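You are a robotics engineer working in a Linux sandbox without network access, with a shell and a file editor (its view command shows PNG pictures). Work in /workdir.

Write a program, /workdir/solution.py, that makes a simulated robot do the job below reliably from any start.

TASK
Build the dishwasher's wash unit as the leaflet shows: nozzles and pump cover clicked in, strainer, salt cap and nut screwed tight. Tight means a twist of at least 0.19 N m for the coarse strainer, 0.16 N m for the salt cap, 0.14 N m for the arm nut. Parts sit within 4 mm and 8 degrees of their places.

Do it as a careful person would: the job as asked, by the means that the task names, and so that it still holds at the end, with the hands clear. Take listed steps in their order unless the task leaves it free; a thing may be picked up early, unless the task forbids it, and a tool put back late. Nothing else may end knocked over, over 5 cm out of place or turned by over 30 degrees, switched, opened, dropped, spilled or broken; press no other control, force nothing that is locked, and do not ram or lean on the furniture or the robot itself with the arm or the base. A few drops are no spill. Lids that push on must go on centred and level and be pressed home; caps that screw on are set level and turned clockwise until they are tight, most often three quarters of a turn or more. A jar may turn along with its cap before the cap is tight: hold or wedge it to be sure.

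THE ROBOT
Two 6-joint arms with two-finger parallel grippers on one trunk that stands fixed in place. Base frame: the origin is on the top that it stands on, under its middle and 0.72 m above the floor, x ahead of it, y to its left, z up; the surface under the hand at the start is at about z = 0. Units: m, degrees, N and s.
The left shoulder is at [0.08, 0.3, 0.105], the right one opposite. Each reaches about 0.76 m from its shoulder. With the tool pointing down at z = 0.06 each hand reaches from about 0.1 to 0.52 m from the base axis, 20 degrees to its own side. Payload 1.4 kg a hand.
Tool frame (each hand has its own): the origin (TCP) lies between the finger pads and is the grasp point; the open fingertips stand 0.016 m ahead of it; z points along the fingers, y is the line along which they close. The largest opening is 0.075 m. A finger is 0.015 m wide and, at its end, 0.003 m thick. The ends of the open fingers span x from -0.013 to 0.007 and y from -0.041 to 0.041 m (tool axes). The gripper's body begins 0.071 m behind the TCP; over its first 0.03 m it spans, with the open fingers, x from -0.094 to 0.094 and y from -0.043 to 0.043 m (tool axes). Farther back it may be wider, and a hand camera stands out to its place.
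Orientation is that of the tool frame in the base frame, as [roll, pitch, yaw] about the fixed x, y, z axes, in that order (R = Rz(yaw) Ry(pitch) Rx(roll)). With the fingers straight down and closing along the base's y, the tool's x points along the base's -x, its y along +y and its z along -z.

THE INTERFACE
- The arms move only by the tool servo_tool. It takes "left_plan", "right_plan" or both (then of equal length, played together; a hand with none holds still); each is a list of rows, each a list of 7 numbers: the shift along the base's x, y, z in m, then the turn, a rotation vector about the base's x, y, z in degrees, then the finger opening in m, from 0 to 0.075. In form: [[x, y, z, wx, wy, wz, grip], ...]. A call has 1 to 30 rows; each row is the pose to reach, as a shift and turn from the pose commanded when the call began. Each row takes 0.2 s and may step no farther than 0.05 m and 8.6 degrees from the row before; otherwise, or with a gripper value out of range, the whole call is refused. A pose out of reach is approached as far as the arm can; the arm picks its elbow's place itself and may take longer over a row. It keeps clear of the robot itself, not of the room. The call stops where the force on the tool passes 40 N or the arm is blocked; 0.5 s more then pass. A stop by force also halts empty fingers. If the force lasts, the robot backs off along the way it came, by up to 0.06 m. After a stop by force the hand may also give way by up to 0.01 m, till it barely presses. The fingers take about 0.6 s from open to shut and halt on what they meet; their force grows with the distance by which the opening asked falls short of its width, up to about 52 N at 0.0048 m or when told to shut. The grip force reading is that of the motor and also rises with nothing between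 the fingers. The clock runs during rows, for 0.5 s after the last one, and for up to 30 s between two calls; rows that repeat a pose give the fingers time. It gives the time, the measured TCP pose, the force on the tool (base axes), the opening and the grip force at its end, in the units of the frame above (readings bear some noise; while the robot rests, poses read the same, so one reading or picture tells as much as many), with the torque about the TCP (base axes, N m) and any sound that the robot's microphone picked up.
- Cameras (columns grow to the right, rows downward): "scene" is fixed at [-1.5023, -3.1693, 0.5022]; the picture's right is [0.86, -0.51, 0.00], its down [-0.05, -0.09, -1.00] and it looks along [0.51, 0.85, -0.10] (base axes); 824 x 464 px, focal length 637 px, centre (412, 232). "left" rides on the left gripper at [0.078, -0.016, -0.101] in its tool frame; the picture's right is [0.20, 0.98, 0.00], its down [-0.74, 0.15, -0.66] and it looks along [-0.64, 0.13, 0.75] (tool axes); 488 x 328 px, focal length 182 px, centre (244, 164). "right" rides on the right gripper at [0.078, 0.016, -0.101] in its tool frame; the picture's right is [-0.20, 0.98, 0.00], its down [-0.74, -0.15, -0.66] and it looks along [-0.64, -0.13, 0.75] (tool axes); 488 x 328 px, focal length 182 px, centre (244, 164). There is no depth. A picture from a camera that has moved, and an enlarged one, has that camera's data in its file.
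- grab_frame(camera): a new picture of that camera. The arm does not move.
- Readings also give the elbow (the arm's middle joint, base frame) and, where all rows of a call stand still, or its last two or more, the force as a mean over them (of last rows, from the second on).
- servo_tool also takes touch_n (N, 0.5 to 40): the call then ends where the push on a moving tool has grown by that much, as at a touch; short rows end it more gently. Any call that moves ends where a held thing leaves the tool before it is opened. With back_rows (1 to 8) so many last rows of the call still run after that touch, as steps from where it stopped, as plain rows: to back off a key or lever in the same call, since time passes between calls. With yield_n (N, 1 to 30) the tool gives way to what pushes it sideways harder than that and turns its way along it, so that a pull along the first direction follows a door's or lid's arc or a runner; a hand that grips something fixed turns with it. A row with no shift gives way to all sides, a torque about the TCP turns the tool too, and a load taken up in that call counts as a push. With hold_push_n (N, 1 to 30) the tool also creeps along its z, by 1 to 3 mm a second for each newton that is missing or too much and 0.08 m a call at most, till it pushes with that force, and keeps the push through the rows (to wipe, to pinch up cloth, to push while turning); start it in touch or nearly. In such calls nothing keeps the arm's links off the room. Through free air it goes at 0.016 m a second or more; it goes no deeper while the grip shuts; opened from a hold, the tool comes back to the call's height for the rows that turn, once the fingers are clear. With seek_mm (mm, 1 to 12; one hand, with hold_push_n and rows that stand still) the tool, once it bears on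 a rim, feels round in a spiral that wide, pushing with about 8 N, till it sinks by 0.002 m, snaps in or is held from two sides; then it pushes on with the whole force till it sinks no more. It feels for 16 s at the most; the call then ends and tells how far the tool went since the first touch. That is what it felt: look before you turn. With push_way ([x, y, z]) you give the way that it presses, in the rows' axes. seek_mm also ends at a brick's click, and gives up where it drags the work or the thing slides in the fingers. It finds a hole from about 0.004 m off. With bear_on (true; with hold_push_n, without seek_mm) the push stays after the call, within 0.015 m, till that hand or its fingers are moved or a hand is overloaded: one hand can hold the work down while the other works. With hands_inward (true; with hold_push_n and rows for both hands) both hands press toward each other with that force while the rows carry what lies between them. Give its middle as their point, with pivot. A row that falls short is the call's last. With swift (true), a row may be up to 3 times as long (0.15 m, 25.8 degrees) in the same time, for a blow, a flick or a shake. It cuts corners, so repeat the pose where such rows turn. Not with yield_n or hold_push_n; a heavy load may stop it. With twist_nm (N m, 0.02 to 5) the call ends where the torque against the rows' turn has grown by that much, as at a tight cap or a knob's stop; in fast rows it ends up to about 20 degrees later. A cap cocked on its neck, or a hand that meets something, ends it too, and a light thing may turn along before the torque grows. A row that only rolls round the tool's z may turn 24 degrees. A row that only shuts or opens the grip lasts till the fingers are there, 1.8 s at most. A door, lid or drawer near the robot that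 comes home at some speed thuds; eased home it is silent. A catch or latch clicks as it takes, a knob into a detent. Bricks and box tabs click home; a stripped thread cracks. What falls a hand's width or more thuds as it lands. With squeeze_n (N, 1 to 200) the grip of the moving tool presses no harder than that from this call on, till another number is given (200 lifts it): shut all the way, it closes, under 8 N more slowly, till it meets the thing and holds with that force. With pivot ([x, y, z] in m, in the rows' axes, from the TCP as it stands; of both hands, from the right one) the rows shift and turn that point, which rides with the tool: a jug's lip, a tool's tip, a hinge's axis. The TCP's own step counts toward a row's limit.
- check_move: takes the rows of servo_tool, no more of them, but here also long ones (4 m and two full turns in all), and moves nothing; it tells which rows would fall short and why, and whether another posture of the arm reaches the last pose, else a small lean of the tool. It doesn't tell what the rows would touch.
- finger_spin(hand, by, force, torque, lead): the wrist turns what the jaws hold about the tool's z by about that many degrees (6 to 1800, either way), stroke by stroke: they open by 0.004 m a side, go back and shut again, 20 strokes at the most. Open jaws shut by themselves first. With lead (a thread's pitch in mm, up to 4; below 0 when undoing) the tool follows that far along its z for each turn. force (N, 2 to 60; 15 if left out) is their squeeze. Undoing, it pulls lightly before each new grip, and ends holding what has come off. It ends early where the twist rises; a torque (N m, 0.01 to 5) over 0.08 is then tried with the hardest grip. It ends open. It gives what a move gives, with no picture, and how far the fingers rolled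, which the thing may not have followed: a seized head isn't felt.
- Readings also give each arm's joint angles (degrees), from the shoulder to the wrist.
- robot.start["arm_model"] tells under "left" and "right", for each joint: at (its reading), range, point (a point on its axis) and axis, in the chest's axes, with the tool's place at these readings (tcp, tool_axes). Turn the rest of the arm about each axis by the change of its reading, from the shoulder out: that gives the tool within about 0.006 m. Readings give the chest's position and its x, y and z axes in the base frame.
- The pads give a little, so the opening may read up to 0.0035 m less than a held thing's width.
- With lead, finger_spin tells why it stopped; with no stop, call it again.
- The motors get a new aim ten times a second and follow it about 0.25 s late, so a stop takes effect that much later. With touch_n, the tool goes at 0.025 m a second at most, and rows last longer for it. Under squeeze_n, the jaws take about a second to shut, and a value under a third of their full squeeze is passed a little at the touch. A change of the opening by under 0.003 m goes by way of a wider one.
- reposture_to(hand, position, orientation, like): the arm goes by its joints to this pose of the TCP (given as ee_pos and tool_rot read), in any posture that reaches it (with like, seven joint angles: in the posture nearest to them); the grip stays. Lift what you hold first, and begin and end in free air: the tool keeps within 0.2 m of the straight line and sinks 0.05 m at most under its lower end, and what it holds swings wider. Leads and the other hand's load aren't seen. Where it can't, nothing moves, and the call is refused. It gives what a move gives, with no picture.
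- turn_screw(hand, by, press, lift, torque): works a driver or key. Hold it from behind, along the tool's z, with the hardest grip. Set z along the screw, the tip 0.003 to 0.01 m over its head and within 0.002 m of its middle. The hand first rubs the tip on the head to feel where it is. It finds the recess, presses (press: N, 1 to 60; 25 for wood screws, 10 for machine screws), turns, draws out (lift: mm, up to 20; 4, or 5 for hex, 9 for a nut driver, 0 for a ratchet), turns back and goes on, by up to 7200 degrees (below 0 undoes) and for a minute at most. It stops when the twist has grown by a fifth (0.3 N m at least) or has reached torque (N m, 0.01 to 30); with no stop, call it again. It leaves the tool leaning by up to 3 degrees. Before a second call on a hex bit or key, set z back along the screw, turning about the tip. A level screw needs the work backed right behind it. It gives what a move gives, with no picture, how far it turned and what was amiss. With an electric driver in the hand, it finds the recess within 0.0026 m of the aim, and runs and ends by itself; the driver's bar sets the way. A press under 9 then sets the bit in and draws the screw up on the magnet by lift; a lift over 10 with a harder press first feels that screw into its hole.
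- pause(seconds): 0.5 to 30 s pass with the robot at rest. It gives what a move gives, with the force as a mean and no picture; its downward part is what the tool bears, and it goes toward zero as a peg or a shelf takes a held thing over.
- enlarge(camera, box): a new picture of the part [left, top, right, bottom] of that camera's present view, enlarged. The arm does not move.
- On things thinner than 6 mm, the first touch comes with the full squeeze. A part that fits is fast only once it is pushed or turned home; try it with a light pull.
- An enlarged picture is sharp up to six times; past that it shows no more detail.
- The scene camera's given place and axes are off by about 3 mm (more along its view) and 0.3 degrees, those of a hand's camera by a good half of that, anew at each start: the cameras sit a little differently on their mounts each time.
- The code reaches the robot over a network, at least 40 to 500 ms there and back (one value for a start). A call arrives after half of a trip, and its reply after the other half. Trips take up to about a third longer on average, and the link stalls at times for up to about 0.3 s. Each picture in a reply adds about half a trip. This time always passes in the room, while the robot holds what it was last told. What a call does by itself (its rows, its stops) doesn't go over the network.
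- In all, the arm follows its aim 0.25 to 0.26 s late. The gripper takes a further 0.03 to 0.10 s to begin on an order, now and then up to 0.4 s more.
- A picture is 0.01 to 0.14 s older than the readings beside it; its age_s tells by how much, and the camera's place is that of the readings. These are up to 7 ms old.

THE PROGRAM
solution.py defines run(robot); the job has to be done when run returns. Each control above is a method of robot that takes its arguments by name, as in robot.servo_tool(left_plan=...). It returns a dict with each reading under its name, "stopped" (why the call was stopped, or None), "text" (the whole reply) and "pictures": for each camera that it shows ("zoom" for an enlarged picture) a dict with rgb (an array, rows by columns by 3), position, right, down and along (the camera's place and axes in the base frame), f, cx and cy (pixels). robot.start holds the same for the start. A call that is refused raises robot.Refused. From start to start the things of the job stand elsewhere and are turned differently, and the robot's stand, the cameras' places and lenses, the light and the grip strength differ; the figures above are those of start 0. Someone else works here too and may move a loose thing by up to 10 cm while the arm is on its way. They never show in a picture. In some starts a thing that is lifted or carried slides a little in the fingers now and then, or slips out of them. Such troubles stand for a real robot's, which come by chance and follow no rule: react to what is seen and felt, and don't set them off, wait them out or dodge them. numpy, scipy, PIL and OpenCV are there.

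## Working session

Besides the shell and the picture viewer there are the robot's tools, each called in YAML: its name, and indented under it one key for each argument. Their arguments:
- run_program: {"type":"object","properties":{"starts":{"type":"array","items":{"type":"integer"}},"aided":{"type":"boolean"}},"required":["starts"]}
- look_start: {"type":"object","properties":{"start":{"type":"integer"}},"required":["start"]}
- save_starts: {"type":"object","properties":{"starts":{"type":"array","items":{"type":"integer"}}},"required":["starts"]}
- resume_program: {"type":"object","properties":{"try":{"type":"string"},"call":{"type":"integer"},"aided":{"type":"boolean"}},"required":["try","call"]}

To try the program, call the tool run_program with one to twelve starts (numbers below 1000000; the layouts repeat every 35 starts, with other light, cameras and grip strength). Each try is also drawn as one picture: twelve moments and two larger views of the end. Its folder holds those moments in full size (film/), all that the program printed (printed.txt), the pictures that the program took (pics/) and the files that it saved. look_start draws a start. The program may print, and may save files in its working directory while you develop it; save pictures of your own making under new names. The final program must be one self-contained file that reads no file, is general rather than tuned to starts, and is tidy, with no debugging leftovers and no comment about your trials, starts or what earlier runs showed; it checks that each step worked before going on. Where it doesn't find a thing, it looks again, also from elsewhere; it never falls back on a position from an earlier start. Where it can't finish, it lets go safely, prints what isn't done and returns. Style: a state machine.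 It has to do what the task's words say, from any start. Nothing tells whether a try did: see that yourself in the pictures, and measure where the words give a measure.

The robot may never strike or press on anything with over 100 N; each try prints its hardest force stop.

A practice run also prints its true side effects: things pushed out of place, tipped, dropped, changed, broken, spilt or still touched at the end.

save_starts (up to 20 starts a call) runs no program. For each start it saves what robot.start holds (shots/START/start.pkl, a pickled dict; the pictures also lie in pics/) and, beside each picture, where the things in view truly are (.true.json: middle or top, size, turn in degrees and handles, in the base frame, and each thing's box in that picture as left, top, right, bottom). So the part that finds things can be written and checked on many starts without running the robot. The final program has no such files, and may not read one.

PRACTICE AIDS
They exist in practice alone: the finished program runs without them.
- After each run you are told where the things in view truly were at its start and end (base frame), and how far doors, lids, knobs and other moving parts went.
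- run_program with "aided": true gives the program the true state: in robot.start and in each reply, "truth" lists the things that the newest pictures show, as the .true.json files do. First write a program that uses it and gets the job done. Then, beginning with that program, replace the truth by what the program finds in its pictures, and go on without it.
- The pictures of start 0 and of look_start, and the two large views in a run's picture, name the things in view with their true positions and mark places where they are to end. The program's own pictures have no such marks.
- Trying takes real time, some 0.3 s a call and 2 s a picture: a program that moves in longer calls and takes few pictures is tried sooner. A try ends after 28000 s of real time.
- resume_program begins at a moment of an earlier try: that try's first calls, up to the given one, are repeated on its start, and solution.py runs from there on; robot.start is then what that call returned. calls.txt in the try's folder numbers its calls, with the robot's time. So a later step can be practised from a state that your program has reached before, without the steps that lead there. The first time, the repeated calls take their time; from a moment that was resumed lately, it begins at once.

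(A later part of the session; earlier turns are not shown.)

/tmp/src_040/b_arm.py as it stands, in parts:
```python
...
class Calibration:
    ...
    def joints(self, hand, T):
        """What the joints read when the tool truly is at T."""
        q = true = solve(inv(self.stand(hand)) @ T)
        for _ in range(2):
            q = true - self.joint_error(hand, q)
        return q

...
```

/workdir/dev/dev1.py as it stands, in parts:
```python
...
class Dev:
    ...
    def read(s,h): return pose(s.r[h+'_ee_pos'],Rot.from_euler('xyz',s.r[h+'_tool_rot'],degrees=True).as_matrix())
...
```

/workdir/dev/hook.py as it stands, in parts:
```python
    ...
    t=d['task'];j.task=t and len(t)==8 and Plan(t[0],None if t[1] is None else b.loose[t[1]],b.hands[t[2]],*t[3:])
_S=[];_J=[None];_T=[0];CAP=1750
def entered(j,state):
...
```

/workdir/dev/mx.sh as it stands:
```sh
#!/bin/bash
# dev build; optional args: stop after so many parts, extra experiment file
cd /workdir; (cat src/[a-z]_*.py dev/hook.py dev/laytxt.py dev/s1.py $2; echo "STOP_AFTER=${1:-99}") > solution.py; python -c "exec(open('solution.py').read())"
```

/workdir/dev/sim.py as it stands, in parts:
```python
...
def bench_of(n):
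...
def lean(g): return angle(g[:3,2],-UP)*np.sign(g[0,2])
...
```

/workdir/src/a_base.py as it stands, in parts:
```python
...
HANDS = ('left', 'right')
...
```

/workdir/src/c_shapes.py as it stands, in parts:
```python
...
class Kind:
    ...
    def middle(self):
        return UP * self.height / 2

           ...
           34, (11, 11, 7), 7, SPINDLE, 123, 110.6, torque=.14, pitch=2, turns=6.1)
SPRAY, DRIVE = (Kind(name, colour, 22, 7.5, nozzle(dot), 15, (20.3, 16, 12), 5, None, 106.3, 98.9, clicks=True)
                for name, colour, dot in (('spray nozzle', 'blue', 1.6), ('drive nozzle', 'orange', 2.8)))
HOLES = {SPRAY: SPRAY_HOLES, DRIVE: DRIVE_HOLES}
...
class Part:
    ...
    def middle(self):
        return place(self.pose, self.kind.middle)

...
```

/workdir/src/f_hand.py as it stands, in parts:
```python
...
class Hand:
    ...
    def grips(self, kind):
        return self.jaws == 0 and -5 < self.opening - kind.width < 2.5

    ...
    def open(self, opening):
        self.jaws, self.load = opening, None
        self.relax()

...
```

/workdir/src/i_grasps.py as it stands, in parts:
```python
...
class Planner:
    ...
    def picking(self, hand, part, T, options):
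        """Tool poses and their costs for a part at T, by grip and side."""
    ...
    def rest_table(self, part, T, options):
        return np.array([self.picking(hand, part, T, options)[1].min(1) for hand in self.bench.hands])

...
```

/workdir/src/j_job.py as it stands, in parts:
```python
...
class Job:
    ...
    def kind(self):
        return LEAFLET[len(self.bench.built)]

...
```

```bash
cd /workdir; cat src/i_grasps.py src/f_hand.py
```

```text
# ---------------------------------------------------------------- the choice of grasps

TIP, FINGER_WAY = np.array([2.5, 0, 16]), np.array([-.37, 0, -.93])
STEP = 7.5
HEADINGS = np.arange(0, 360, STEP)
LEANS = np.r_[-180:-60:STEP, -60:60:5., 60:180:STEP]
HOVER, OVER_MOUTH = 30., 13.
REGRASP, TURNING, HOPELESS = 4., 2.5, 60.  # costs


@dataclass
class Plan:
    cost: float
    part: Part
    hand: Hand
    grips: np.ndarray
    onward: np.ndarray  # cost of the rest of the way, by grip
    hole: float
    rest: np.ndarray  # where it is put down to be grasped anew, if it cannot go to its seat at once
    grip: np.ndarray


def grips(kind, leans=LEANS):
    """Tool poses in a part's frame, by their lean from its axis; it may be grasped from any heading with each."""
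    R = rot(1, -leans) @ DOWN
    heights = np.interp(abs(leans), [42, 48, 60, 120], np.broadcast_to(kind.grip_at, 3)[[0, 1, 1, 2]])
    depths = kind.depth * np.interp(abs(leans), [20, 50, 90, 130], [1, .6, 1.1, .6])
    return pose(heights[:, None] * UP - (R @ (TIP + depths[:, None] * FINGER_WAY)[..., None])[..., 0], R)


def arm_grips(offsets):
    return np.concatenate([pose([x, 0, 0]) @ grips(WASH_ARM, LEANS[abs(LEANS) < 50]) for x in offsets])


def spun(T, headings=HEADINGS):
    return T @ pose(R=rot(2, headings))


def flipped(kind, T):
    return T @ about(kind.middle, rot(0, 180))


def sides(kind, T):
    """The poses that a part at T might as well be said to have."""
    if kind is WASH_ARM:
        return spun(T, np.array([0, 180]))
    ends = [T, flipped(kind, T)] if kind.two_ended and abs(T[2, 2]) < .6 else [T]
    return np.concatenate([spun(end, HEADINGS + bearing(end[2, :2])) for end in ends])


def hovering(T):
    """The pose from which the open hand slides down to T."""
    y = T[..., :3, 1]
    return pose(HOVER * unit(UP - y * y[..., 2:])) @ T


def longest_run(good):
    """The first and last of the longest unbroken range of HEADINGS that are good."""
    count = np.arange(2 * len(good))
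    runs = (count - np.maximum.accumulate(np.where(np.tile(good, 2), -1, count))).clip(None, len(good))
    return STEP * (runs.argmax() - runs.max() + 1), STEP * runs.argmax()


def stroke_range(costs):
    return longest_run(costs < costs.min() + 2)


class Planner:
    def __init__(self, bench):
        self.bench = bench

    def working(self, hand, room, kind, poses, above, elevation, balls=None):
        """Cost of the open hand at poses and above them, where its camera should look down steeply enough."""
        balls = hand_balls(hand.name, kind.gape) if balls is None else balls
        costs, steep = np.full(poses.shape[:-2], UNFIT), poses[..., 2, 2] < -.45
        costs[steep] = room.cost(hand.name, poses[steep], balls)
        fair = costs < HOPELESS
        sight = place(above[fair], MOUNT[hand.name][:3, 3]) - place(poses[fair], TIP)
        costs[fair] += room.cost(hand.name, above[fair], balls) + (
            (angle(sight, UP) + elevation - 90).clip(0) / 12) ** 2
        return costs

    def picking(self, hand, part, T, options):
        """Tool poses and their costs for a part at T, by grip and side."""
        kind, room = part.kind, self.bench.room(hand, part)
        poses, middle = sides(kind, T) @ options[:, None], place(T, kind.middle)
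        sunk = np.clip(self.bench.floor(middle) + kind.rise(T[:3, 2]) - middle[2], 0, 3) * (kind is not WASH_ARM)
        grounded = pose(sunk * UP) @ poses
        costs = self.working(hand, room, kind, grounded, hovering(grounded), 30)
        eyes = place(hovering(poses[costs < HOPELESS]), MOUNT[hand.name][:3, 3])
        costs[costs < HOPELESS] += room.screening(eyes, middle, kind.size)
        return poses, costs

    def seating(self, hand, part, seat, options, headings=HEADINGS):
        """Cost of bringing a part home, by grip and heading."""
        kind, room = part.kind, self.bench.room(hand, part)
        placed = spun(pose(UP * kind.drop) @ seat, headings)
        poses = placed @ options[:, None]
        above = pose(UP * (kind.mouth + OVER_MOUTH - kind.home - kind.drop)) @ poses
        costs = self.working(hand, room, kind, poses, above, 35)
        leans = angle(options[:, :3, 2], -UP)[:, None]
        costs += (leans / 32) ** 2 + (leans / 34) ** 6 if kind in HOLES else (leans / 45) ** 2
        if kind is WASH_ARM:
            yaws = bearing(placed[:, :3, 0]) - bearing(self.bench.calibration.plate()[:, 0])
            costs += self.arm_crowding(yaws) + abs(wrap(yaws, 180)) / 90 + abs(place(options, TIP)[:, :1]) / 10
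            costs += sum(self.overhang(yaws, other) / 5 for other in self.bench.loose if other.kind in (WASHER, NUT))
        return costs

    def arm_crowding(self, yaws):
        """Cost of the wash arm on the spindle at these yaws, by its nearness to the robot."""
        balls = load_balls(WASH_ARM, pose(UP * WASH_ARM.home))
        points = place(spun(self.bench.calibration.plate(), yaws), balls[:, :3])
        return tightness(distances(points, blocks(np.eye(4), ROBOT_BLOCKS)).min((1, 2)) - balls[0, 3], 10)

    def overhang(self, yaws, part):
        """Cost of the wash arm on the spindle at these yaws, by how it keeps a hand from a loose part."""
        x, y, _ = place(inv(spun(self.bench.calibration.plate(), yaws)), part.middle).T
        return 10 * (1 - np.hypot((abs(x) - 170).clip(0), y) / 105).clip(0) ** 2

    def seat_table(self, part, hole, options):
        """Least cost of seating a part, by hand and grip."""
        costs = np.array([self.seating(hand, part, self.bench.seat(part.kind, hole), options)
                          for hand in self.bench.hands])
        if part.kind.torque:
            return np.apply_along_axis(lambda row: row.min() + 90 / (20 + np.ptp(stroke_range(row))), 2, costs)
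        return costs.min(2)

    def rest_table(self, part, T, options):
        return np.array([self.picking(hand, part, T, options)[1].min(1) for hand in self.bench.hands])

    def spots(self, part, hands, count):
        """Free and level places that these hands reach well."""
        grid, rows = MAP[::4, ::4].reshape(-1, 3), self.bench.obstacles((part,))
        apart, flat = sideways(grid, rows) - part.kind.size / 2, rows[:, 7] < 10
        clear = apart[:, ~flat].min(1)
        level = ((apart[:, flat] > 10) | (apart[:, flat] < -10 - part.kind.size)).all(1)
        radii = np.array([norm(grid - BASE[hand.name]) for hand in hands])
        costs = (((radii - 320).clip(0) / 100) ** 2 + ((240 - radii).clip(0) / 50) ** 2).sum(0)
        costs += 3 * (1 - clear / 90).clip(0) ** 2
        costs[~level | (clear < 15) | (self.bench.room(hands[0]).outside(grid) > -50)] = UNFIT
        chosen = []
        while len(chosen) < count and costs.min() < UNFIT:
            spot = grid[costs.argmin()]
            chosen.append(spot + UP * self.bench.floor(spot))
            costs[norm(grid - spot) < 60] = UNFIT
        return chosen

    def plan(self, kind):
        """The cheapest start toward the next seat for a part of this kind."""
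        hands = self.bench.hands
        options = arm_grips((0, 18, -18)) if kind is WASH_ARM else grips(kind)
        parts, holes = [part for part in self.bench.loose if part.kind is kind], self.bench.free_holes(kind)
        for part in list(parts):
            begun = self.bench.hole_under(kind, part.pose)
            parts, holes = (parts, holes) if begun is None else ([part], [begun])
        tables = [(self.rest_table(part, part.pose, options), part) for part in parts]
        here, part = min(tables, key=lambda entry: entry[0].min())
        tables = [(self.seat_table(part, hole, options), hole) for hole in holes]
        seat, hole = min(tables, key=lambda entry: min((here + entry[0]).min(), entry[0].min() + REGRASP + 2))
        first, last = (hands[table.min(1).argmin()] for table in (here, seat))
        rests, tables, onward, via = [], [], seat, seat[None]
        for extra in self.rests(part, first, last) if kind is not WASH_ARM else ():
            if (here + onward).min() < here.min() + seat.min() + REGRASP * (1 + bool(rests)) + 1 + 2 * bool(rests):
                break
            extra = [T for T in extra if norm((T - part.pose)[:3, 3]) > 30 or angle(T[:3, 2], part.pose[:3, 2]) > 25]
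            rests += extra
            tables += [self.rest_table(part, T, options) for T in extra]
            for _ in range(3 * bool(rests)):
                via = np.array([seat] + [table + (table + onward).min() + REGRASP for table in tables])
                onward = via.min(0)
        way, hand, grip = np.unravel_index((here + via).argmin(), via.shape)
        rest = rests[way - 1] if way else None
        return Plan((here + via).min(), part, hands[hand], options, via[way, hand], hole, rest, options[grip])

    def rests(self, part, first, last):
        """Poses to put a part down in: first upright between the hands, then near the first one and lying too."""
        yield [pose(spot) for spot in self.spots(part, [first, last], 4)]
        spots, kind = self.spots(part, [first], 2), part.kind
        lying = [pose(spot + UP * kind.radius, R) @ pose(-kind.middle) for spot in spots
                 for R in rot(2, bearing(spot - BASE[first.name]) + np.arange(0, 360, 45)) @ rot(1, 93)]
        yield [pose(spot) for spot in spots + self.spots(part, [last], 2)] + lying

    def any_rest(self, hand):
        """The pose in which a hand can best put down what it holds."""
        part, grip = hand.load, inv(hand.held)[None]
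        groups = self.rests(part, hand, hand) if part.kind is not WASH_ARM else ()
        rests = [part.pose] + [T for group in groups for T in group]
        return min(rests, key=lambda T: self.picking(hand, part, T, grip)[1].min() + 3 * (T[2, 2] < .9))

    def free_yaws(self):
        """The yaws to which the wash arm can be spun without meeting the robot."""
        yaws = self.bench.arm_yaw + np.arange(-180, 181, STEP)
        costs, middle = self.arm_crowding(yaws), len(yaws) // 2
        free = costs < max(.5, costs[middle] + .01)
        return yaws[middle - free[middle::-1].cumprod().sum() + 1:middle + free[middle:].cumprod().sum()]

    def hole_costs(self, hand, kind, yaws):
        """Cost of bringing a hand to each free hole for a nozzle, by the wash arm's yaw."""
        bench, options = self.bench, grips(kind, np.arange(-10, 41, 12.5))
        holes = pose([(hole, 0, kind.mouth + OVER_MOUTH) for hole in bench.free_holes(kind)])
        poses = spun((spun(bench.calibration.plate(), yaws)[:, None] @ holes)[:, :, None], HEADINGS[::4])
        poses = poses[:, :, None] @ options[:, None]
        costs = bench.room(hand, WASH_ARM, *HOLES).cost(hand.name, poses, hand_balls(hand.name, kind.gape))
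        return (2 * costs + (angle(poses[..., :3, 2], -UP) / 30) ** 2).min((2, 3)).clip(None, REGRASP + 3)

    def better_yaw(self, plan):
        """A yaw of the fitted wash arm that makes a part much easier to fetch and to seat, or None."""
        kind, yaws = plan.part.kind, self.free_yaws()
        if self.bench.hole_under(kind, plan.part.pose) is not None:
            return None
        turns = abs(yaws - self.bench.arm_yaw)
        costs = self.overhang(yaws, plan.part)[:, None]
        if kind in HOLES:
            costs = costs + self.hole_costs(plan.hand, kind, yaws)
        others = sum(self.overhang(yaws, part) for part in self.bench.loose) / 5
        best = (costs.mean(1) + others + turns / 180).argmin()
        return yaws[best] if costs[best].min() + TURNING < costs[turns.argmin()].min() else None

    def turning(self, yaw):
        """The hand and tool poses that spin the wash arm toward a yaw, as far as one grasp can."""
        bench, choices = self.bench, []
        yaws = np.linspace(bench.arm_yaw, yaw, int(abs(yaw - bench.arm_yaw) / STEP) + 2)
        options = arm_grips((0, 67, -67, 105, -105, 143, -143))
        options = np.concatenate(spun(pose(UP * (WASH_ARM.home + 2)), np.array([0, 180]))[:, None] @ options)
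        poses = spun(bench.calibration.plate(), yaws) @ options[:, None]
        for hand in bench.hands:
            costs = self.working(hand, bench.room(hand, WASH_ARM, *HOLES), WASH_ARM, poses, hovering(poses), 30)
            totals = np.maximum.accumulate(costs, 1) + abs(yaws - yaw) / 20 + TURNING * (yaws != yaw)
            totals = totals[:, 1:] + ((angle(options[:, :3, 2], -UP) / 45) ** 2)[:, None]
            grip, end = np.unravel_index(totals.argmin(), totals.shape)
            choices.append((totals.min(), hand, poses[grip, :end + 2]))
        return min(choices, key=lambda choice: choice[0])

    def screwing(self, part):
        """The hand, grip and range of headings for the longest strokes on a part that sits on its thread."""
        options, choices = grips(part.kind, LEANS[abs(LEANS) < 50]), []
        for hand in self.bench.hands:
            poses = spun(pose(part.pose[:3, 3])) @ options[:, None]
            low = pose(UP * (part.kind.home - part.pose[2, 3])) @ poses
            costs = self.working(hand, self.bench.room(hand, part), part.kind, low, pose(UP * 5) @ poses, 0)
            for grip, row in zip(options, costs):
                last, first = stroke_range(row)
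                spare = max(0, first - last - 165) / 2
                cost = row.min() + 400 / (5 + min(first - last, 165)) + (angle(grip[:3, 2], -UP) / 25) ** 2
                choices.append((cost, hand, grip, first - spare, last + spare))
        return min(choices, key=lambda choice: choice[0])


# ---------------------------------------------------------------- the hands

CLEAR_SIGHT = unit(np.array([0, -.49, 1]))  # in the camera's frame, away from the fingers
SAFE_HEIGHT = 165.


class Trouble(Exception):
    """A step did not go as meant."""


class Astray(Trouble):
    """The plate is not where it was."""


class OutOfReach(Trouble):
    """The robot would not let an arm take a pose."""


class Link:
    """The robot, its newest readings and whether it has heard a click that no pop has undone."""

    def __init__(self, robot):
        self.robot, self.readings, self.clicked = robot, robot.start, False
        self.calls, self.pictures, self.truth = 0, [], {}  #dbg

    def call(self, name, **arguments):
        try:
            reply = getattr(self.robot, name)(**arguments)
        except self.robot.Refused as refusal:
            raise Trouble(f'{name} was refused: {refusal}')
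        if 'left_ee_pos' in reply:
            self.readings = reply
        for sound in re.findall(r'snap|click|pop', ' '.join(re.findall(r'heard:.*', reply['text']))):
            self.clicked = sound != 'pop'
        watch(self, name, arguments, reply)  #dbg
        return reply


class Hand:
    def __init__(self, name, link, calibration):
        self.name, self.link, self.calibration = name, link, calibration
        self.jaws = FULL_OPENING
        self.load, self.held = None, None
        self.wood = USUAL_WOOD
        self.ordered = self.read_pose  # the soft arm stands off this pose by what pushes on it
        self.setbacks = []  # tool poses at which something went wrong

    def reading(self, what):
        return self.link.readings[f'{self.name}_{what}']

    @property
    def read_pose(self):
        R = Rotation.from_euler('xyz', self.reading('tool_rot'), degrees=True).as_matrix()
        return pose(1e3 * np.array(self.reading('ee_pos')), R)

    @property
    def q(self):
        return solve(pose(-BASE[self.name]) @ self.read_pose)

    @property
    def tool(self):
        return self.calibration.tool(self.name, self.q)

    @property
    def opening(self):
        return 1e3 * self.reading('opening')

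    @property
    def push(self):
        """The upward force on the tool."""
        return self.link.readings.get(f'{self.name}_mean force', self.reading('wrist_force'))[2]

    @property
    def carried(self):
        """The pose of what it holds."""
        return self.tool @ self.held

    @property
    def dropped(self):
        return self.load is not None and self.opening < self.load.kind.width / 2

    def mind_load(self):
        if self.dropped:
            raise Trouble(f'the {self.load.kind.name} slipped out')

    def grips(self, kind):
        return self.jaws == 0 and -5 < self.opening - kind.width < 2.5

    def balls(self, opening=None):
        if self.load is None:
            return hand_balls(self.name, self.opening if opening is None else opening)
        return np.vstack([hand_balls(self.name, self.load.kind.width), load_balls(self.load.kind, self.held)])

    def as_read(self, poses):
        q = self.calibration.joints(self.name, np.array(poses))
        if np.isnan(q).any():
            raise Trouble('a pose is out of reach')
        return pose(BASE[self.name]) @ chain(q)[2]

    def rows(self, poses, origin, opening):
        shifts, turns = (poses[:, :3, 3] - origin[:3, 3]) / 1e3, turn_of(poses[:, :3, :3] @ origin[:3, :3].T)
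        for before, vector in zip(turns, turns[1:]):
            if norm(vector - before) > 180:
                vector -= 360 * unit(vector)
        return {self.name + '_plan': np.c_[shifts, turns, np.full(len(poses), opening / 1e3)].tolist()}

    def follow(self, poses, step=46., hold=0, slackly=False, **options):
        """Runs through tool poses in rows no longer than step; whether a stop that was asked for ended it.

        It starts from where the tool is and so keeps up any push; slackly, from where the tool was sent.
        """
        origin = self.ordered if slackly else self.read_pose
        path, turn_step = [origin], 17 if options.get('swift') else 8.2
        for T in self.as_read(poses):
            last = path[-1]
            count = max(norm(T[:3, 3] - last[:3, 3]) / step, norm(turn_of(T[:3, :3] @ last[:3, :3].T)) / turn_step)
            path += list(between(last, T, max(1, int(np.ceil(count)))))
        path, stopped = np.array(path[1:] + path[-1:] * hold), None
        while len(path) and not stopped:
            reply = self.link.call('servo_tool', **self.rows(path[:30], origin, self.jaws), **options)
            stopped, end, path = reply['stopped'], path[:30][-1], path[30:]
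            turned = turn(turn_of(end[:3, :3] @ origin[:3, :3].T @ self.ordered[:3, :3]))
            self.ordered, origin = pose((self.ordered + end - origin)[:3, 3], turned), end
            if stopped or max(map(float, re.findall(r'short by ([\d.]+) m', reply['text'])), default=0) > .012:
                self.ordered = origin = self.read_pose
                if not stopped and len(path):
                    stopped = 'stopped short of a pose that the arm cannot take'
            strained(self)  #dbg
        if stopped and 'left the tool' in stopped:
            self.link.call('pause', seconds=1)
        self.mind_load()
        if stopped and 'amount asked' not in stopped:
            raise Trouble(f'the {self.name} hand was {stopped}')
        return bool(stopped)

    def settle(self, T, across=.7, along=1.4, tries=3):
        """Nudges the free tool till it stands within these distances of T."""
        for _ in range(tries):
            if norm((T - self.tool)[:2, 3]) > across or abs((T - self.tool)[2, 3]) > along:
                self.follow([T])
                log('  settle', (self.tool - T)[:3, 3])  #dbg

    def relax(self, T=None):
        """Takes back all push, and rests at T or where it is."""
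        self.follow([self.tool if T is None else T], step=15, hold=1, slackly=True)

    def shut(self, squeeze):
        self.jaws = 0
        self.follow([self.tool], squeeze_n=squeeze)

    def open(self, opening):
        self.jaws, self.load = opening, None
        self.relax()

    def allowed(self, poses, opening):
        """Whether the robot would let the arm take these poses, coming from where it is."""
        way = self.sweep(self.tool, poses[0])
        way = np.concatenate([way[::len(way) // 20 + 2], poses])
        text = self.link.call('check_move', **self.rows(self.as_read(way), self.ordered, opening))['text']
        short = re.search(r'fall short:([^(]*)', text)
        if short: log('not allowed', len(way), text[:200])  #dbg
        return not short or max(map(int, re.findall(r'\d+', short[1])), default=0) <= len(way) - len(poses)

    def snap(self, point=None, size=None):
        """A picture; with a point, an enlarged one that spans `size` round it."""
        if point is None:
            reply = self.link.call('grab_frame', camera=self.name)
        else:
            Q = place(inv(self.calibration.camera(self.name, self.q)), point)
            depth = max(Q[2], 1)
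            span = np.clip(size * FOCAL * norm(Q) / depth ** 2, 55, FRAME[1]) * FRAME / FRAME[1]
            corner = np.clip(FRAME / 2 + FOCAL * Q[:2] / depth - span / 2, 0, FRAME - span)
            reply = self.link.call('enlarge', camera=self.name, box=np.r_[corner, corner + span].astype(int).tolist())
        self.mind_load()
        picture = Picture(next(iter(reply['pictures'].values())), self.name, self.opening, self.calibration)
        if point is None:
            self.wood = wood_shade(picture, self.wood)
        picture.wood = self.wood
        keep(self.link, picture)  #dbg
        return picture

    def lookout(self, inward, radius, z):
        """The steepest tool pose at a place given by the arm's swing toward the other arm, radius and height."""
        point = BASE[self.name] + rot(2, -inward if self.name == 'left' else inward) @ [radius, 0, z]
        poses = aimed(self.name, point, np.arange(4, 60, 2.))
        return poses[np.argmax(slack(self.calibration.joints(self.name, poses)) > 4)]

    def watching(self, point, distance, elevation, yaw):
        """A tool pose, over everything on the table, that shows a point well; None if there is none."""
        R = rot(2, yaw) @ aimed(self.name, point, np.arange(-30, 80, 2.))[:, :3, :3]
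        sight = R @ MOUNT[self.name][:3, :3] @ CLEAR_SIGHT
        poses = pose(point - distance * sight - R @ MOUNT[self.name][:3, 3], R)
        fit = (slack(self.calibration.joints(self.name, poses)) > 3) & (poses[:, 2, 3] > SAFE_HEIGHT)
        fit &= norm((poses[:, :3, 3] - BASE[self.name])[:, :2]) > 150
        return poses[fit][abs(angle(-sight[fit], UP) + elevation - 90).argmin()] if fit.any() else None

    def raised(self, T, z, radius=0):
        """T taken up to a height and out to a radius, leaning outward as far as the reach needs."""
        offset = (T[:3, 3] - BASE[self.name]) * [1, 1, 0]
        way = unit(offset) * max(0, radius - norm(offset)) + UP * max(0, z - T[2, 3])
        leans = np.arange(0, 60, 3.)[:, None] * np.cross(unit(offset), UP)
        poses = pose(T[:3, 3] + way, turn(leans) @ T[:3, :3])
        free = slack(self.calibration.joints(self.name, poses))
        return poses[np.argmax(free >= 3)] if way.any() and free.max() >= 3 else T

    def sweep(self, A, B):
        """Poses from A to B with all joints turning evenly, about a row apart."""
        qa, qb = self.calibration.joints(self.name, np.array([A, B]))
        if np.isnan(qa + qb).any():
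            raise Trouble('a pose is out of reach')
        fine = self.calibration.tool(self.name, np.linspace(qa, qb, 80))
        steps = twist_of(inv(fine[:-1]) @ fine[1:])
        rows = np.r_[0, np.cumsum(np.maximum(norm(steps[:, :3]) / 42, norm(steps[:, 3:]) / 7.6))]
        t = np.interp(np.linspace(0, rows[-1], int(rows[-1]) + 2)[1:], rows, np.linspace(0, 1, 80))
        return self.calibration.tool(self.name, qa + t[:, None] * (qb - qa))

    def route(self, goal, room, opening=None):
        """The best way to a pose: up, across and down again."""
        start, balls = self.tool, self.balls(opening)
        wide, options = balls + [0, 0, 0, 10, 0], []
        heights = [0] + [z for z in range(70, 260, 30) if z > min(start[2, 3], goal[2, 3])]
        close = min(norm((T[:3, 3] - BASE[self.name])[:2]) for T in (start, goal)) < 220
        for z, radius in [(z, radius) for z in heights for radius in (0, 180, 250)[:1 + 2 * close]]:
            A, B = self.raised(start, z, radius), self.raised(goal, z, radius)
            across = self.sweep(A, B)
            dense = np.concatenate([between(P, Q, 3) for P, Q in zip([A, *across], across)])
            ends = np.concatenate([between(start, A, 8), between(B, goal, 8)])
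            away = np.minimum(norm(dense[:, :3, 3] - start[:3, 3]), norm(dense[:, :3, 3] - goal[:3, 3])) > 25
            cost = room.cost(self.name, np.concatenate([ends, dense[~away]]), balls, -10).max()
            cost += room.cost(self.name, dense[away], wide, -10).max(initial=0) + z / 250
            options.append((cost, ([] if A is start else [A]) + list(across) + ([] if B is goal else [goal])))
        return min(options, key=lambda option: option[0])

    def travel(self, goal, room, opening=None):
        cost, path = self.route(goal, room, opening)
        if cost > 6: log('travel', self.name, 'cost %.1f' % cost, 'top %.0f' % max(T[2, 3] for T in path))  #dbg
        if opening is not None:
            self.jaws = opening
        self.follow(path, hold=1, slackly=True)
        if norm((goal - self.tool)[:3, 3]) > 6:
            log('arrived off', (self.tool - goal)[:3, 3], self.reading('wrist_force'))  #dbg
            if norm(np.array(self.reading('wrist_force'))) > 8:
                self.relax()
                raise Trouble(f'the {self.name} hand met something on its way')
            self.ordered = self.read_pose
```

```bash
cd /workdir; export OMP_NUM_THREADS=1; sed -i 's/(20.3, 16, 12)/(20.3, 19.5, 12)/' src/c_shapes.py; cat dev/sim.py; cat src/e_plan.py; W=170 dev/lg 040_start24 0 9999 | grep -E "plan (spray|drive)" | head -20
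```

```text
exec(open('/workdir/dev/off.py').read());import time
cv2.setNumThreads(1)
class Fake: start={h+k:v for h in HANDS for k,v in(('_ee_pos',[.3,0,.2]),('_tool_rot',[180,0,180]))}
def bench_of(n):
    b=Bench(Fake);tr={t[0]:t for t in LAY[n]};P=lambda t:pose([t[1][0]*1e3,t[1][1]*1e3,0],rot(2,t[2]))
    b.calibration.put_plate(P(tr['sump plate']),(1,1,1));A=P(tr['wash arm'])
    NB=P(tr['nozzle board']) if 'nozzle board' in tr else P(tr['bearing ring'])@pose([45,-20,0])
    B=[blocks(A,ARM_REST_BLOCKS),blocks(NB,NOZZLE_BOARD_BLOCKS)]+([blocks(P(tr['sump board']),SUMP_BOARD_BLOCKS)] if 'sump board' in tr else [])
    b.boards=np.vstack(B);L=tr.get('wash unit leaflet');b.backdrop=blocks(P(L)@pose(R=rot(2,90))@pose([-96,0,0]) if L else pose(A[:3,3]+[70,0,0]),LEAFLET_BLOCKS)
    for name,c,yaw,tilt in LAY[n]:
        if name in KN:
            k=KN[name];c=np.array(c)*1e3;a=yaw-90
            if 2<tilt<40:
                d=rot(2,HEADINGS)@[20,0,0];f=np.array([b.floor(c+x) for x in d]);a=bearing(-(d*f[:,None]).sum(0))
            T=pose(c,rot(2,a)@rot(1,tilt) if k is not WASH_ARM else rot(2,yaw))@pose(-k.middle);p=Part(k,T,1,c+UP*300)
            if k is not WASH_ARM and not 2<tilt<80: b.ground(p)
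            b.loose.append(p)
    b.widen_patch();return b
def lean(g): return angle(g[:3,2],-UP)*np.sign(g[0,2])
def play(n,verbose=False):
    b=bench_of(n);pl=Planner(b);o=[];t0=time.time()
    for k in LEAFLET:
        if not any(p.kind is k for p in b.loose): continue
        s=k.name.split()[1][:4] if k not in HOLES else k.name[:2];txt=''
        for it in range(6):
            p=pl.plan(k)
            if (WASH_ARM,0) in b.built and 'turn' not in txt and p.cost>4:
                y=pl.better_yaw(p)
                if y is not None:
                    txt+=' turn%+d'%(y-b.arm_yaw)
                    for _ in range(4):
                        c,h,poses=pl.turning(y);b.arm_yaw+=sum(wrap(np.diff(bearing(poses[:,:3,1]))));txt+='(%s%.0f)'%(h.name[0],c)
                        if abs(y-b.arm_yaw)<2: break
                    continue
            txt+=' %s%+.0f:%.0f'%(p.hand.name[0].upper(),lean(p.grip),p.cost)
            if p.rest is None: break
            p.part.pose=p.rest
            if p.rest[2,2]<.5: p.part.pose=pose(p.part.middle*[1,1,0]+UP*(k.radius+b.floor(p.part.middle)),rot(2,bearing(p.rest[:3,2]))@rot(1,90))@pose(-k.middle)
        if k is WASH_ARM: b.arm_yaw=HEADINGS[pl.seating(p.hand,p.part,b.seat(k),p.grip[None])[0].argmin()];txt+=' y%d'%wrap(b.arm_yaw,180)
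        if k.torque:
            p.part.pose=pose(UP*k.pitch*k.turns)@b.seat(k);c,h,g,f,l=pl.screwing(p.part)
            if c>5.5: txt+=' s%s%+.0f/%.0f:%.0f'%(h.name[0],lean(g),f-l,c)
        b.loose.remove(p.part);b.built.append((k,p.hole))
        if verbose or it or p.cost>7 or ' s' in txt: o.append(s+txt)
    if abs(wrap(b.arm_yaw,180))>3:
        Y=pl.free_yaws();y=Y[(abs(wrap(Y,180))+abs(Y-b.arm_yaw)/100).argmin()];c,h,poses=pl.turning(y);o.append('align%+d>%d(%s%.0f)'%(y-b.arm_yaw,wrap(y,180),h.name[0],c))
    print('%2d %3.0fs'%(n,time.time()-t0),' | '.join(o),flush=True)
if __name__=='__main__':
    for n in eval(sys.argv[1]): play(n,len(sys.argv)>2)
# ---------------------------------------------------------------- room to move

FULL_OPENING = 75.
ROBOT_BLOCKS = [(0, 0, 0, 0, 56, 0, 85), (-15, 0, 0, 0, 30, 0, 700)]
ROBOT_BLOCKS += [(x, y, *row) for x, y, _ in BASE.values()
                 for row in ((42, 106, 0, 0, 36), (0, 0, 68, 62, 122), (0, 0, 50, 0, 165))]
UNFIT = 1e3


def hand_balls(hand, opening):
    """The hand as balls in the tool's frame: x, y, z, radius and the clearance wanted."""
    balls = []
    for z in 16, 11, 4, -5, -15, -25, -35, -45, -53:
        back = np.interp(z, [-51, -45, -33, 16], [-94, -72, -52, -2.5])
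        thickness = np.interp(z, [-55, -15, 16], [24, 6.5, 2.5])
        wanted = np.interp(z, [-45, -10, 16], [12, 6, 3.5])
        balls += [(x, side * (opening / 2 + y), z, 0, wanted) for side in (1, -1)
                  for x in np.linspace(back, 7.5, int((7.5 - back) / 13) + 2) for y in (0, thickness)]
    balls += [(x, y, -75, 11, 12) for x in np.linspace(-88, -1, 7) for y in np.linspace(-39, 39, 6)]
    balls += [(-44, 0, z, 32, 14) for z in (-105, -135, -165)]
    y = MOUNT[hand][1, 3]
    balls += [(85, y, -109, 19, 14)] + [(x, y * x / 85, -117, 10, 14) for x in np.linspace(-10, 65, 6)]
    return np.array(balls)


def load_balls(kind, held):
    """A held part as balls in the tool's frame."""
    if kind is WASH_ARM:
        points, radius = [(x, y, 7) for x in np.linspace(-173, 173, 25) for y in (-11, 11) if abs(x) > 40], 7
    else:
        radius = min(kind.radius, kind.height / 2, 8)
        ring = rot(2, np.arange(0, 360, 36.)) @ [kind.radius - radius, 0, 0]
        points = np.vstack([ring + UP * z for z in (radius, kind.height - radius)])
    return np.c_[place(held, points), np.tile([radius, 10], (len(points), 1))]


def sideways(points, rows):
    """From points (..., 3) to the obstacles' outlines, below zero inside; the obstacles make the last axis."""
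    points, rows = points[..., None].astype(np.float32), rows.astype(np.float32).T
    x, y, c, s = points[..., 0, :] - rows[0], points[..., 1, :] - rows[1], np.cos(rows[2] * RAD), np.sin(rows[2] * RAD)
    u, v = abs(c * x + s * y) - rows[3], abs(c * y - s * x) - rows[4]
    return np.hypot(u.clip(0), v.clip(0)) + np.maximum(u, v).clip(None, 0) - rows[5]


def distances(points, rows):
    side, z = sideways(points, rows), points[..., 2:]
    height = np.float32(np.maximum(z - rows[:, 7], np.where(rows[:, 6] > 30, rows[:, 6], -99) - z))
    return np.hypot(side.clip(0), height.clip(0)) + np.maximum(side, height).clip(None, 0)


def from_segment(points, a, b):
    way = (b - a)[..., None, :]
    off = points - a[..., None, :]
    return norm(off - ((off * way).sum(-1) / (way * way).sum(-1)).clip(0, 1)[..., None] * way)


def tightness(clear, wanted):
    """Cost of a clearance: nothing beyond twice what is wanted, steep past the touch."""
    share = clear / wanted
    return .1 * (2 - share).clip(0) + wanted * (1 - share).clip(0) ** 2 + 4 * (-clear).clip(0)


def shunning(poses, T):
    """Cost of being near a pose at which something went wrong."""
    apart = (poses - T)[..., :3, :]
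    return 5 * np.exp(-(norm(apart[..., 3]) / 50) ** 2 - (apart[..., :3] ** 2).sum((-2, -1)) / .5)


class Room:
    """The obstacles as now known. Past the patch of table that the kit covers, nothing is known."""

    def __init__(self, calibration, obstacles, patch, setbacks=()):
        self.calibration, self.obstacles, self.setbacks = calibration, obstacles, setbacks
        self.fence = ConvexHull(patch).equations

    def outside(self, points):
        return (points[..., :2] @ self.fence[:, :2].T + self.fence[:, 2]).max(-1)

    def cost(self, hand, poses, balls, spare=1):
        """How bad each tool pose is, by joint limits, clearances and reaching into the unknown."""
        shape, poses = poses.shape[:-2], poses.reshape(-1, 4, 4)
        q = self.calibration.joints(hand, poses)
        free = slack(q)
        costs = np.where(free > spare, 3 * (1 - free / 12).clip(0) ** 2 + .3 * (1 - free / 40).clip(0), UNFIT)
        costs += (spare > 0) * ((50 - np.nan_to_num(q[:, 2])).clip(0) / 10) ** 2  # a straight arm moves unevenly
        fit = np.flatnonzero(costs < UNFIT)
        for k in np.array_split(fit, len(fit) // 100 + 1) if len(fit) else ():
            costs[k] += self.crowding(hand, poses[k], q[k], balls)
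        costs += sum(shunning(poses, T) for T in self.setbacks)
        return costs.clip(None, UNFIT).reshape(shape)

    def screening(self, eyes, point, size):
        """Cost of looking from each eye at a thing of some size, by the obstacles in the way."""
        rows = self.obstacles[(sideways(point, self.obstacles) < 160) & (self.obstacles[:, 7] > point[2] + 20)]
        t = np.linspace(.2, .9, 8)
        clear = distances(point + t[:, None] * (eyes - point)[:, None], rows).min(-1, initial=99)
        return 4 * (1 - (clear / ((1 - t) * size / 2 + 4)).min(1)).clip(0, 2)

    def crowding(self, hand, poses, q, balls):
        joints, link, _ = chain(q + self.calibration.joint_error(hand, q))
        joints = place(self.calibration.stand(hand), joints)
        shoulder, elbow, wrist, roll = np.moveaxis(joints, 1, 0)
        points = place(poses, balls[:, :3])
        cost = tightness(from_segment(points, shoulder, elbow) - balls[:, 3] - 44, 14).max(1)
        arm = np.stack([wrist, roll, roll + 72 * link[:, :, 2], (elbow + 3 * wrist) / 4], 1)
        points = np.concatenate([points, arm], 1)
        radii, wanted = np.r_[balls[:, 3], [36] * 4], np.r_[balls[:, 4], [20] * 4]
        cost += tightness(points[..., 2] - radii, wanted).max(1)
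        reach = norm(points[..., :2] - poses[:, None, :2, 3]).max() + 30
        near = self.obstacles[sideways(poses[:, :3, 3], self.obstacles).min(0) < reach + 30]
        low = points[..., 2].min(0) - radii < near[:, 7, None] + 2 * wanted
        for row, k in zip(near, low):
            if k.any():
                cost += tightness(distances(points[:, k], row[None])[..., 0] - radii[k], wanted[k]).max(1)
        height = points[..., 2] - radii
        beyond = self.outside(points) + radii - np.interp(height, [0, 125, 170, 300], [25, 30, 80, 130])
        return cost + (beyond.max(1).clip(0) / 25) ** 2


513|746 plan spray nozzle right cost 1.1 lean 30 hole 86 rest None at [ 520.8 -356.8   11.1]
541|786 plan spray nozzle right cost 0.8 lean 25 hole 124 rest None at [ 464.7 -517.4   19.1]
544|798 plan spray nozzle right cost 0.6 lean 20 hole 124 rest None at [ 455.9 -514.4   22. ]
570|830 plan spray nozzle right cost 0.4 lean 10 hole 48 rest None at [ 335.8 -362.4   19.3]
597|864 plan spray nozzle right cost 0.4 lean 10 hole -48 rest None at [ 342.5 -250.8   11.1]
635|904 plan spray nozzle right cost 0.4 lean 5 hole -86 rest None at [ 280.2 -318.9   11.1]
663|935 plan spray nozzle right cost 1.2 lean 10 hole -124 rest None at [ 300.7 -580.1   11.3]
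689|964 plan drive nozzle right cost 0.8 lean 25 hole 162 rest None at [ 529.  -276.    11.7]
795|1084 plan drive nozzle right cost 1.0 lean 15 hole -162 rest None at [ 481.4 -410.8   11.4]
```

```bash
cd /workdir; export OMP_NUM_THREADS=1; dev/mx.sh; cat > /tmp/t1.py <<'E'
exec(open('/workdir/dev/sim.py').read().split("if __name__")[0])
b=bench_of(24);pl=Planner(b)
print(b.backdrop[:2])
for p in b.loose:
    if p.kind in HOLES:
        o=grips(p.kind);t=pl.rest_table(p,p.pose,o);h,g=np.unravel_index(t.argmin(),t.shape)
        P,c=pl.picking(b.hands[h],p,p.pose,o)
        print(p.kind.name,p.middle.round(),'best',h,lean(o[g]).round(),t.min().round(1),[(int(lean(o[i])),round(t[h,i],1)) for i in range(len(o)) if 10<lean(o[i])<50], 'elbow',b.calibration.joints(HANDS[h],P[g,c[g].argmin()]).round())
E
python /tmp/t1.py; W=170 dev/lg 040_start24 0 200 | grep -E "leaflet| arm " | head
```

```text
[[ 608.  -145.     0.    88.   212.     0.     0.    45. ]
 [ 608.  -145.     0.    71.8  212.     0.     0.    90. ]]
spray nozzle [ 350. -359.   19.] best 1 20.0 0.0 [(14, np.float64(0.0)), (20, np.float64(0.0)), (25, np.float64(0.0)), (29, np.float64(0.0)), (35, np.float64(0.0)), (40, np.float64(0.0)), (45, np.float64(0.3))] elbow [-13.  -1. 124.  37.   6. -18.]
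spray nozzle [ 531. -352.   11.] best 1 50.0 31.7 [(14, np.float64(1000.0)), (20, np.float64(837.3)), (25, np.float64(547.3)), (29, np.float64(340.5)), (35, np.float64(192.7)), (40, np.float64(109.0)), (45, np.float64(61.7))] elbow [-19.  33.  89.  37.  47. -64.]
spray nozzle [ 295. -317.   11.] best 1 15.0 0.0 [(14, np.float64(0.0)), (20, np.float64(0.0)), (25, np.float64(0.0)), (29, np.float64(0.0)), (35, np.float64(0.0)), (40, np.float64(0.1)), (45, np.float64(0.4))] elbow [ -4.  -9. 133.  40.  -3.  11.]
spray nozzle [ 358. -250.   11.] best 1 15.0 0.0 [(14, np.float64(0.0)), (20, np.float64(0.0)), (25, np.float64(0.0)), (29, np.float64(0.0)), (35, np.float64(0.0)), (40, np.float64(0.1)), (45, np.float64(0.4))] elbow [  9.   5. 119.  40.   2.  -6.]
spray nozzle [ 476. -509.   19.] best 1 30.0 0.0 [(14, np.float64(0.8)), (20, np.float64(0.4)), (25, np.float64(0.0)), (29, np.float64(0.0)), (35, np.float64(0.0)), (40, np.float64(0.0)), (45, np.float64(0.3))] elbow [-26.  25.  94.  29.  -3.   5.]
spray nozzle [ 316. -572.   11.] best 1 40.0 0.1 [(14, np.float64(1.5)), (20, np.float64(1.4)), (25, np.float64(1.4)), (29, np.float64(0.7)), (35, np.float64(0.1)), (40, np.float64(0.1)), (45, np.float64(0.6))] elbow [-36.   9. 120.  25. -32.  49.]
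drive nozzle [ 492. -405.   11.] best 1 35.0 0.0 [(14, np.float64(0.6)), (20, np.float64(0.3)), (25, np.float64(0.1)), (29, np.float64(0.0)), (35, np.float64(0.0)), (40, np.float64(0.1)), (45, np.float64(0.4))] elbow [ -9.  20. 104.  23. -17.  26.]
drive nozzle [ 543. -274.   11.] best 1 55.0 443.7 [(14, np.float64(1000.0)), (20, np.float64(1000.0)), (25, np.float64(1000.0)), (29, np.float64(1000.0)), (35, np.float64(819.2)), (40, np.float64(617.5)), (45, np.float64(479.0))] elbow [  4.  17. 123. -17.  -2.   2.]
43|73 arm 0.77 [ 425.9 -145.6   12.8] 98.99
43|73 leaflet [240.2  -3.3  -3.3]
118|187 not allowed 13 left hand would fall short: row 10, 11, 12, 13 (row 10: the arm would meet the other arm; short by 0.007 m and 1.0 degrees; no clear posture reache
```

```bash
cd /workdir; export OMP_NUM_THREADS=1; cat > dev/final.sh <<'E'
#!/bin/bash
# final build: no dev lines, no hook
cd /workdir; cat src/[a-z]_*.py | grep -v '#dbg$' > ${1:-solution.py}; python -c "exec(open('${1:-solution.py}').read())"; python -m pyflakes ${1:-solution.py} 2>/dev/null; awk 'length>120{print FILENAME":"FNR": "length}' ${1:-solution.py}; wc -l ${1:-solution.py}
E
chmod +x dev/final.sh; dev/final.sh /tmp/final.py; grep -n "log(\|truth\|keep(\|watch(\|strained" /tmp/final.py; sed -i 's/CAP=1750/CAP=2100/' dev/hook.py; dev/mx.sh; rm -rf /tmp/src_042; cp -r src /tmp/src_042; df -h /workdir | tail -1
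```

```text
/tmp/final.py:444: 122
/tmp/final.py:1244: 122
/tmp/final.py:2192: 125
2371 /tmp/final.py
1057:    return cv2.transform(np.log(picture.smooth + 8), np.array([[1, -1, 0], [0, -1, 1], [1 / 3] * 3]))
1181:    return points[keep], np.exp(-np.log(share[keep]) ** 2)
/dev/vda        252G  4.4G   77G   6% /
```

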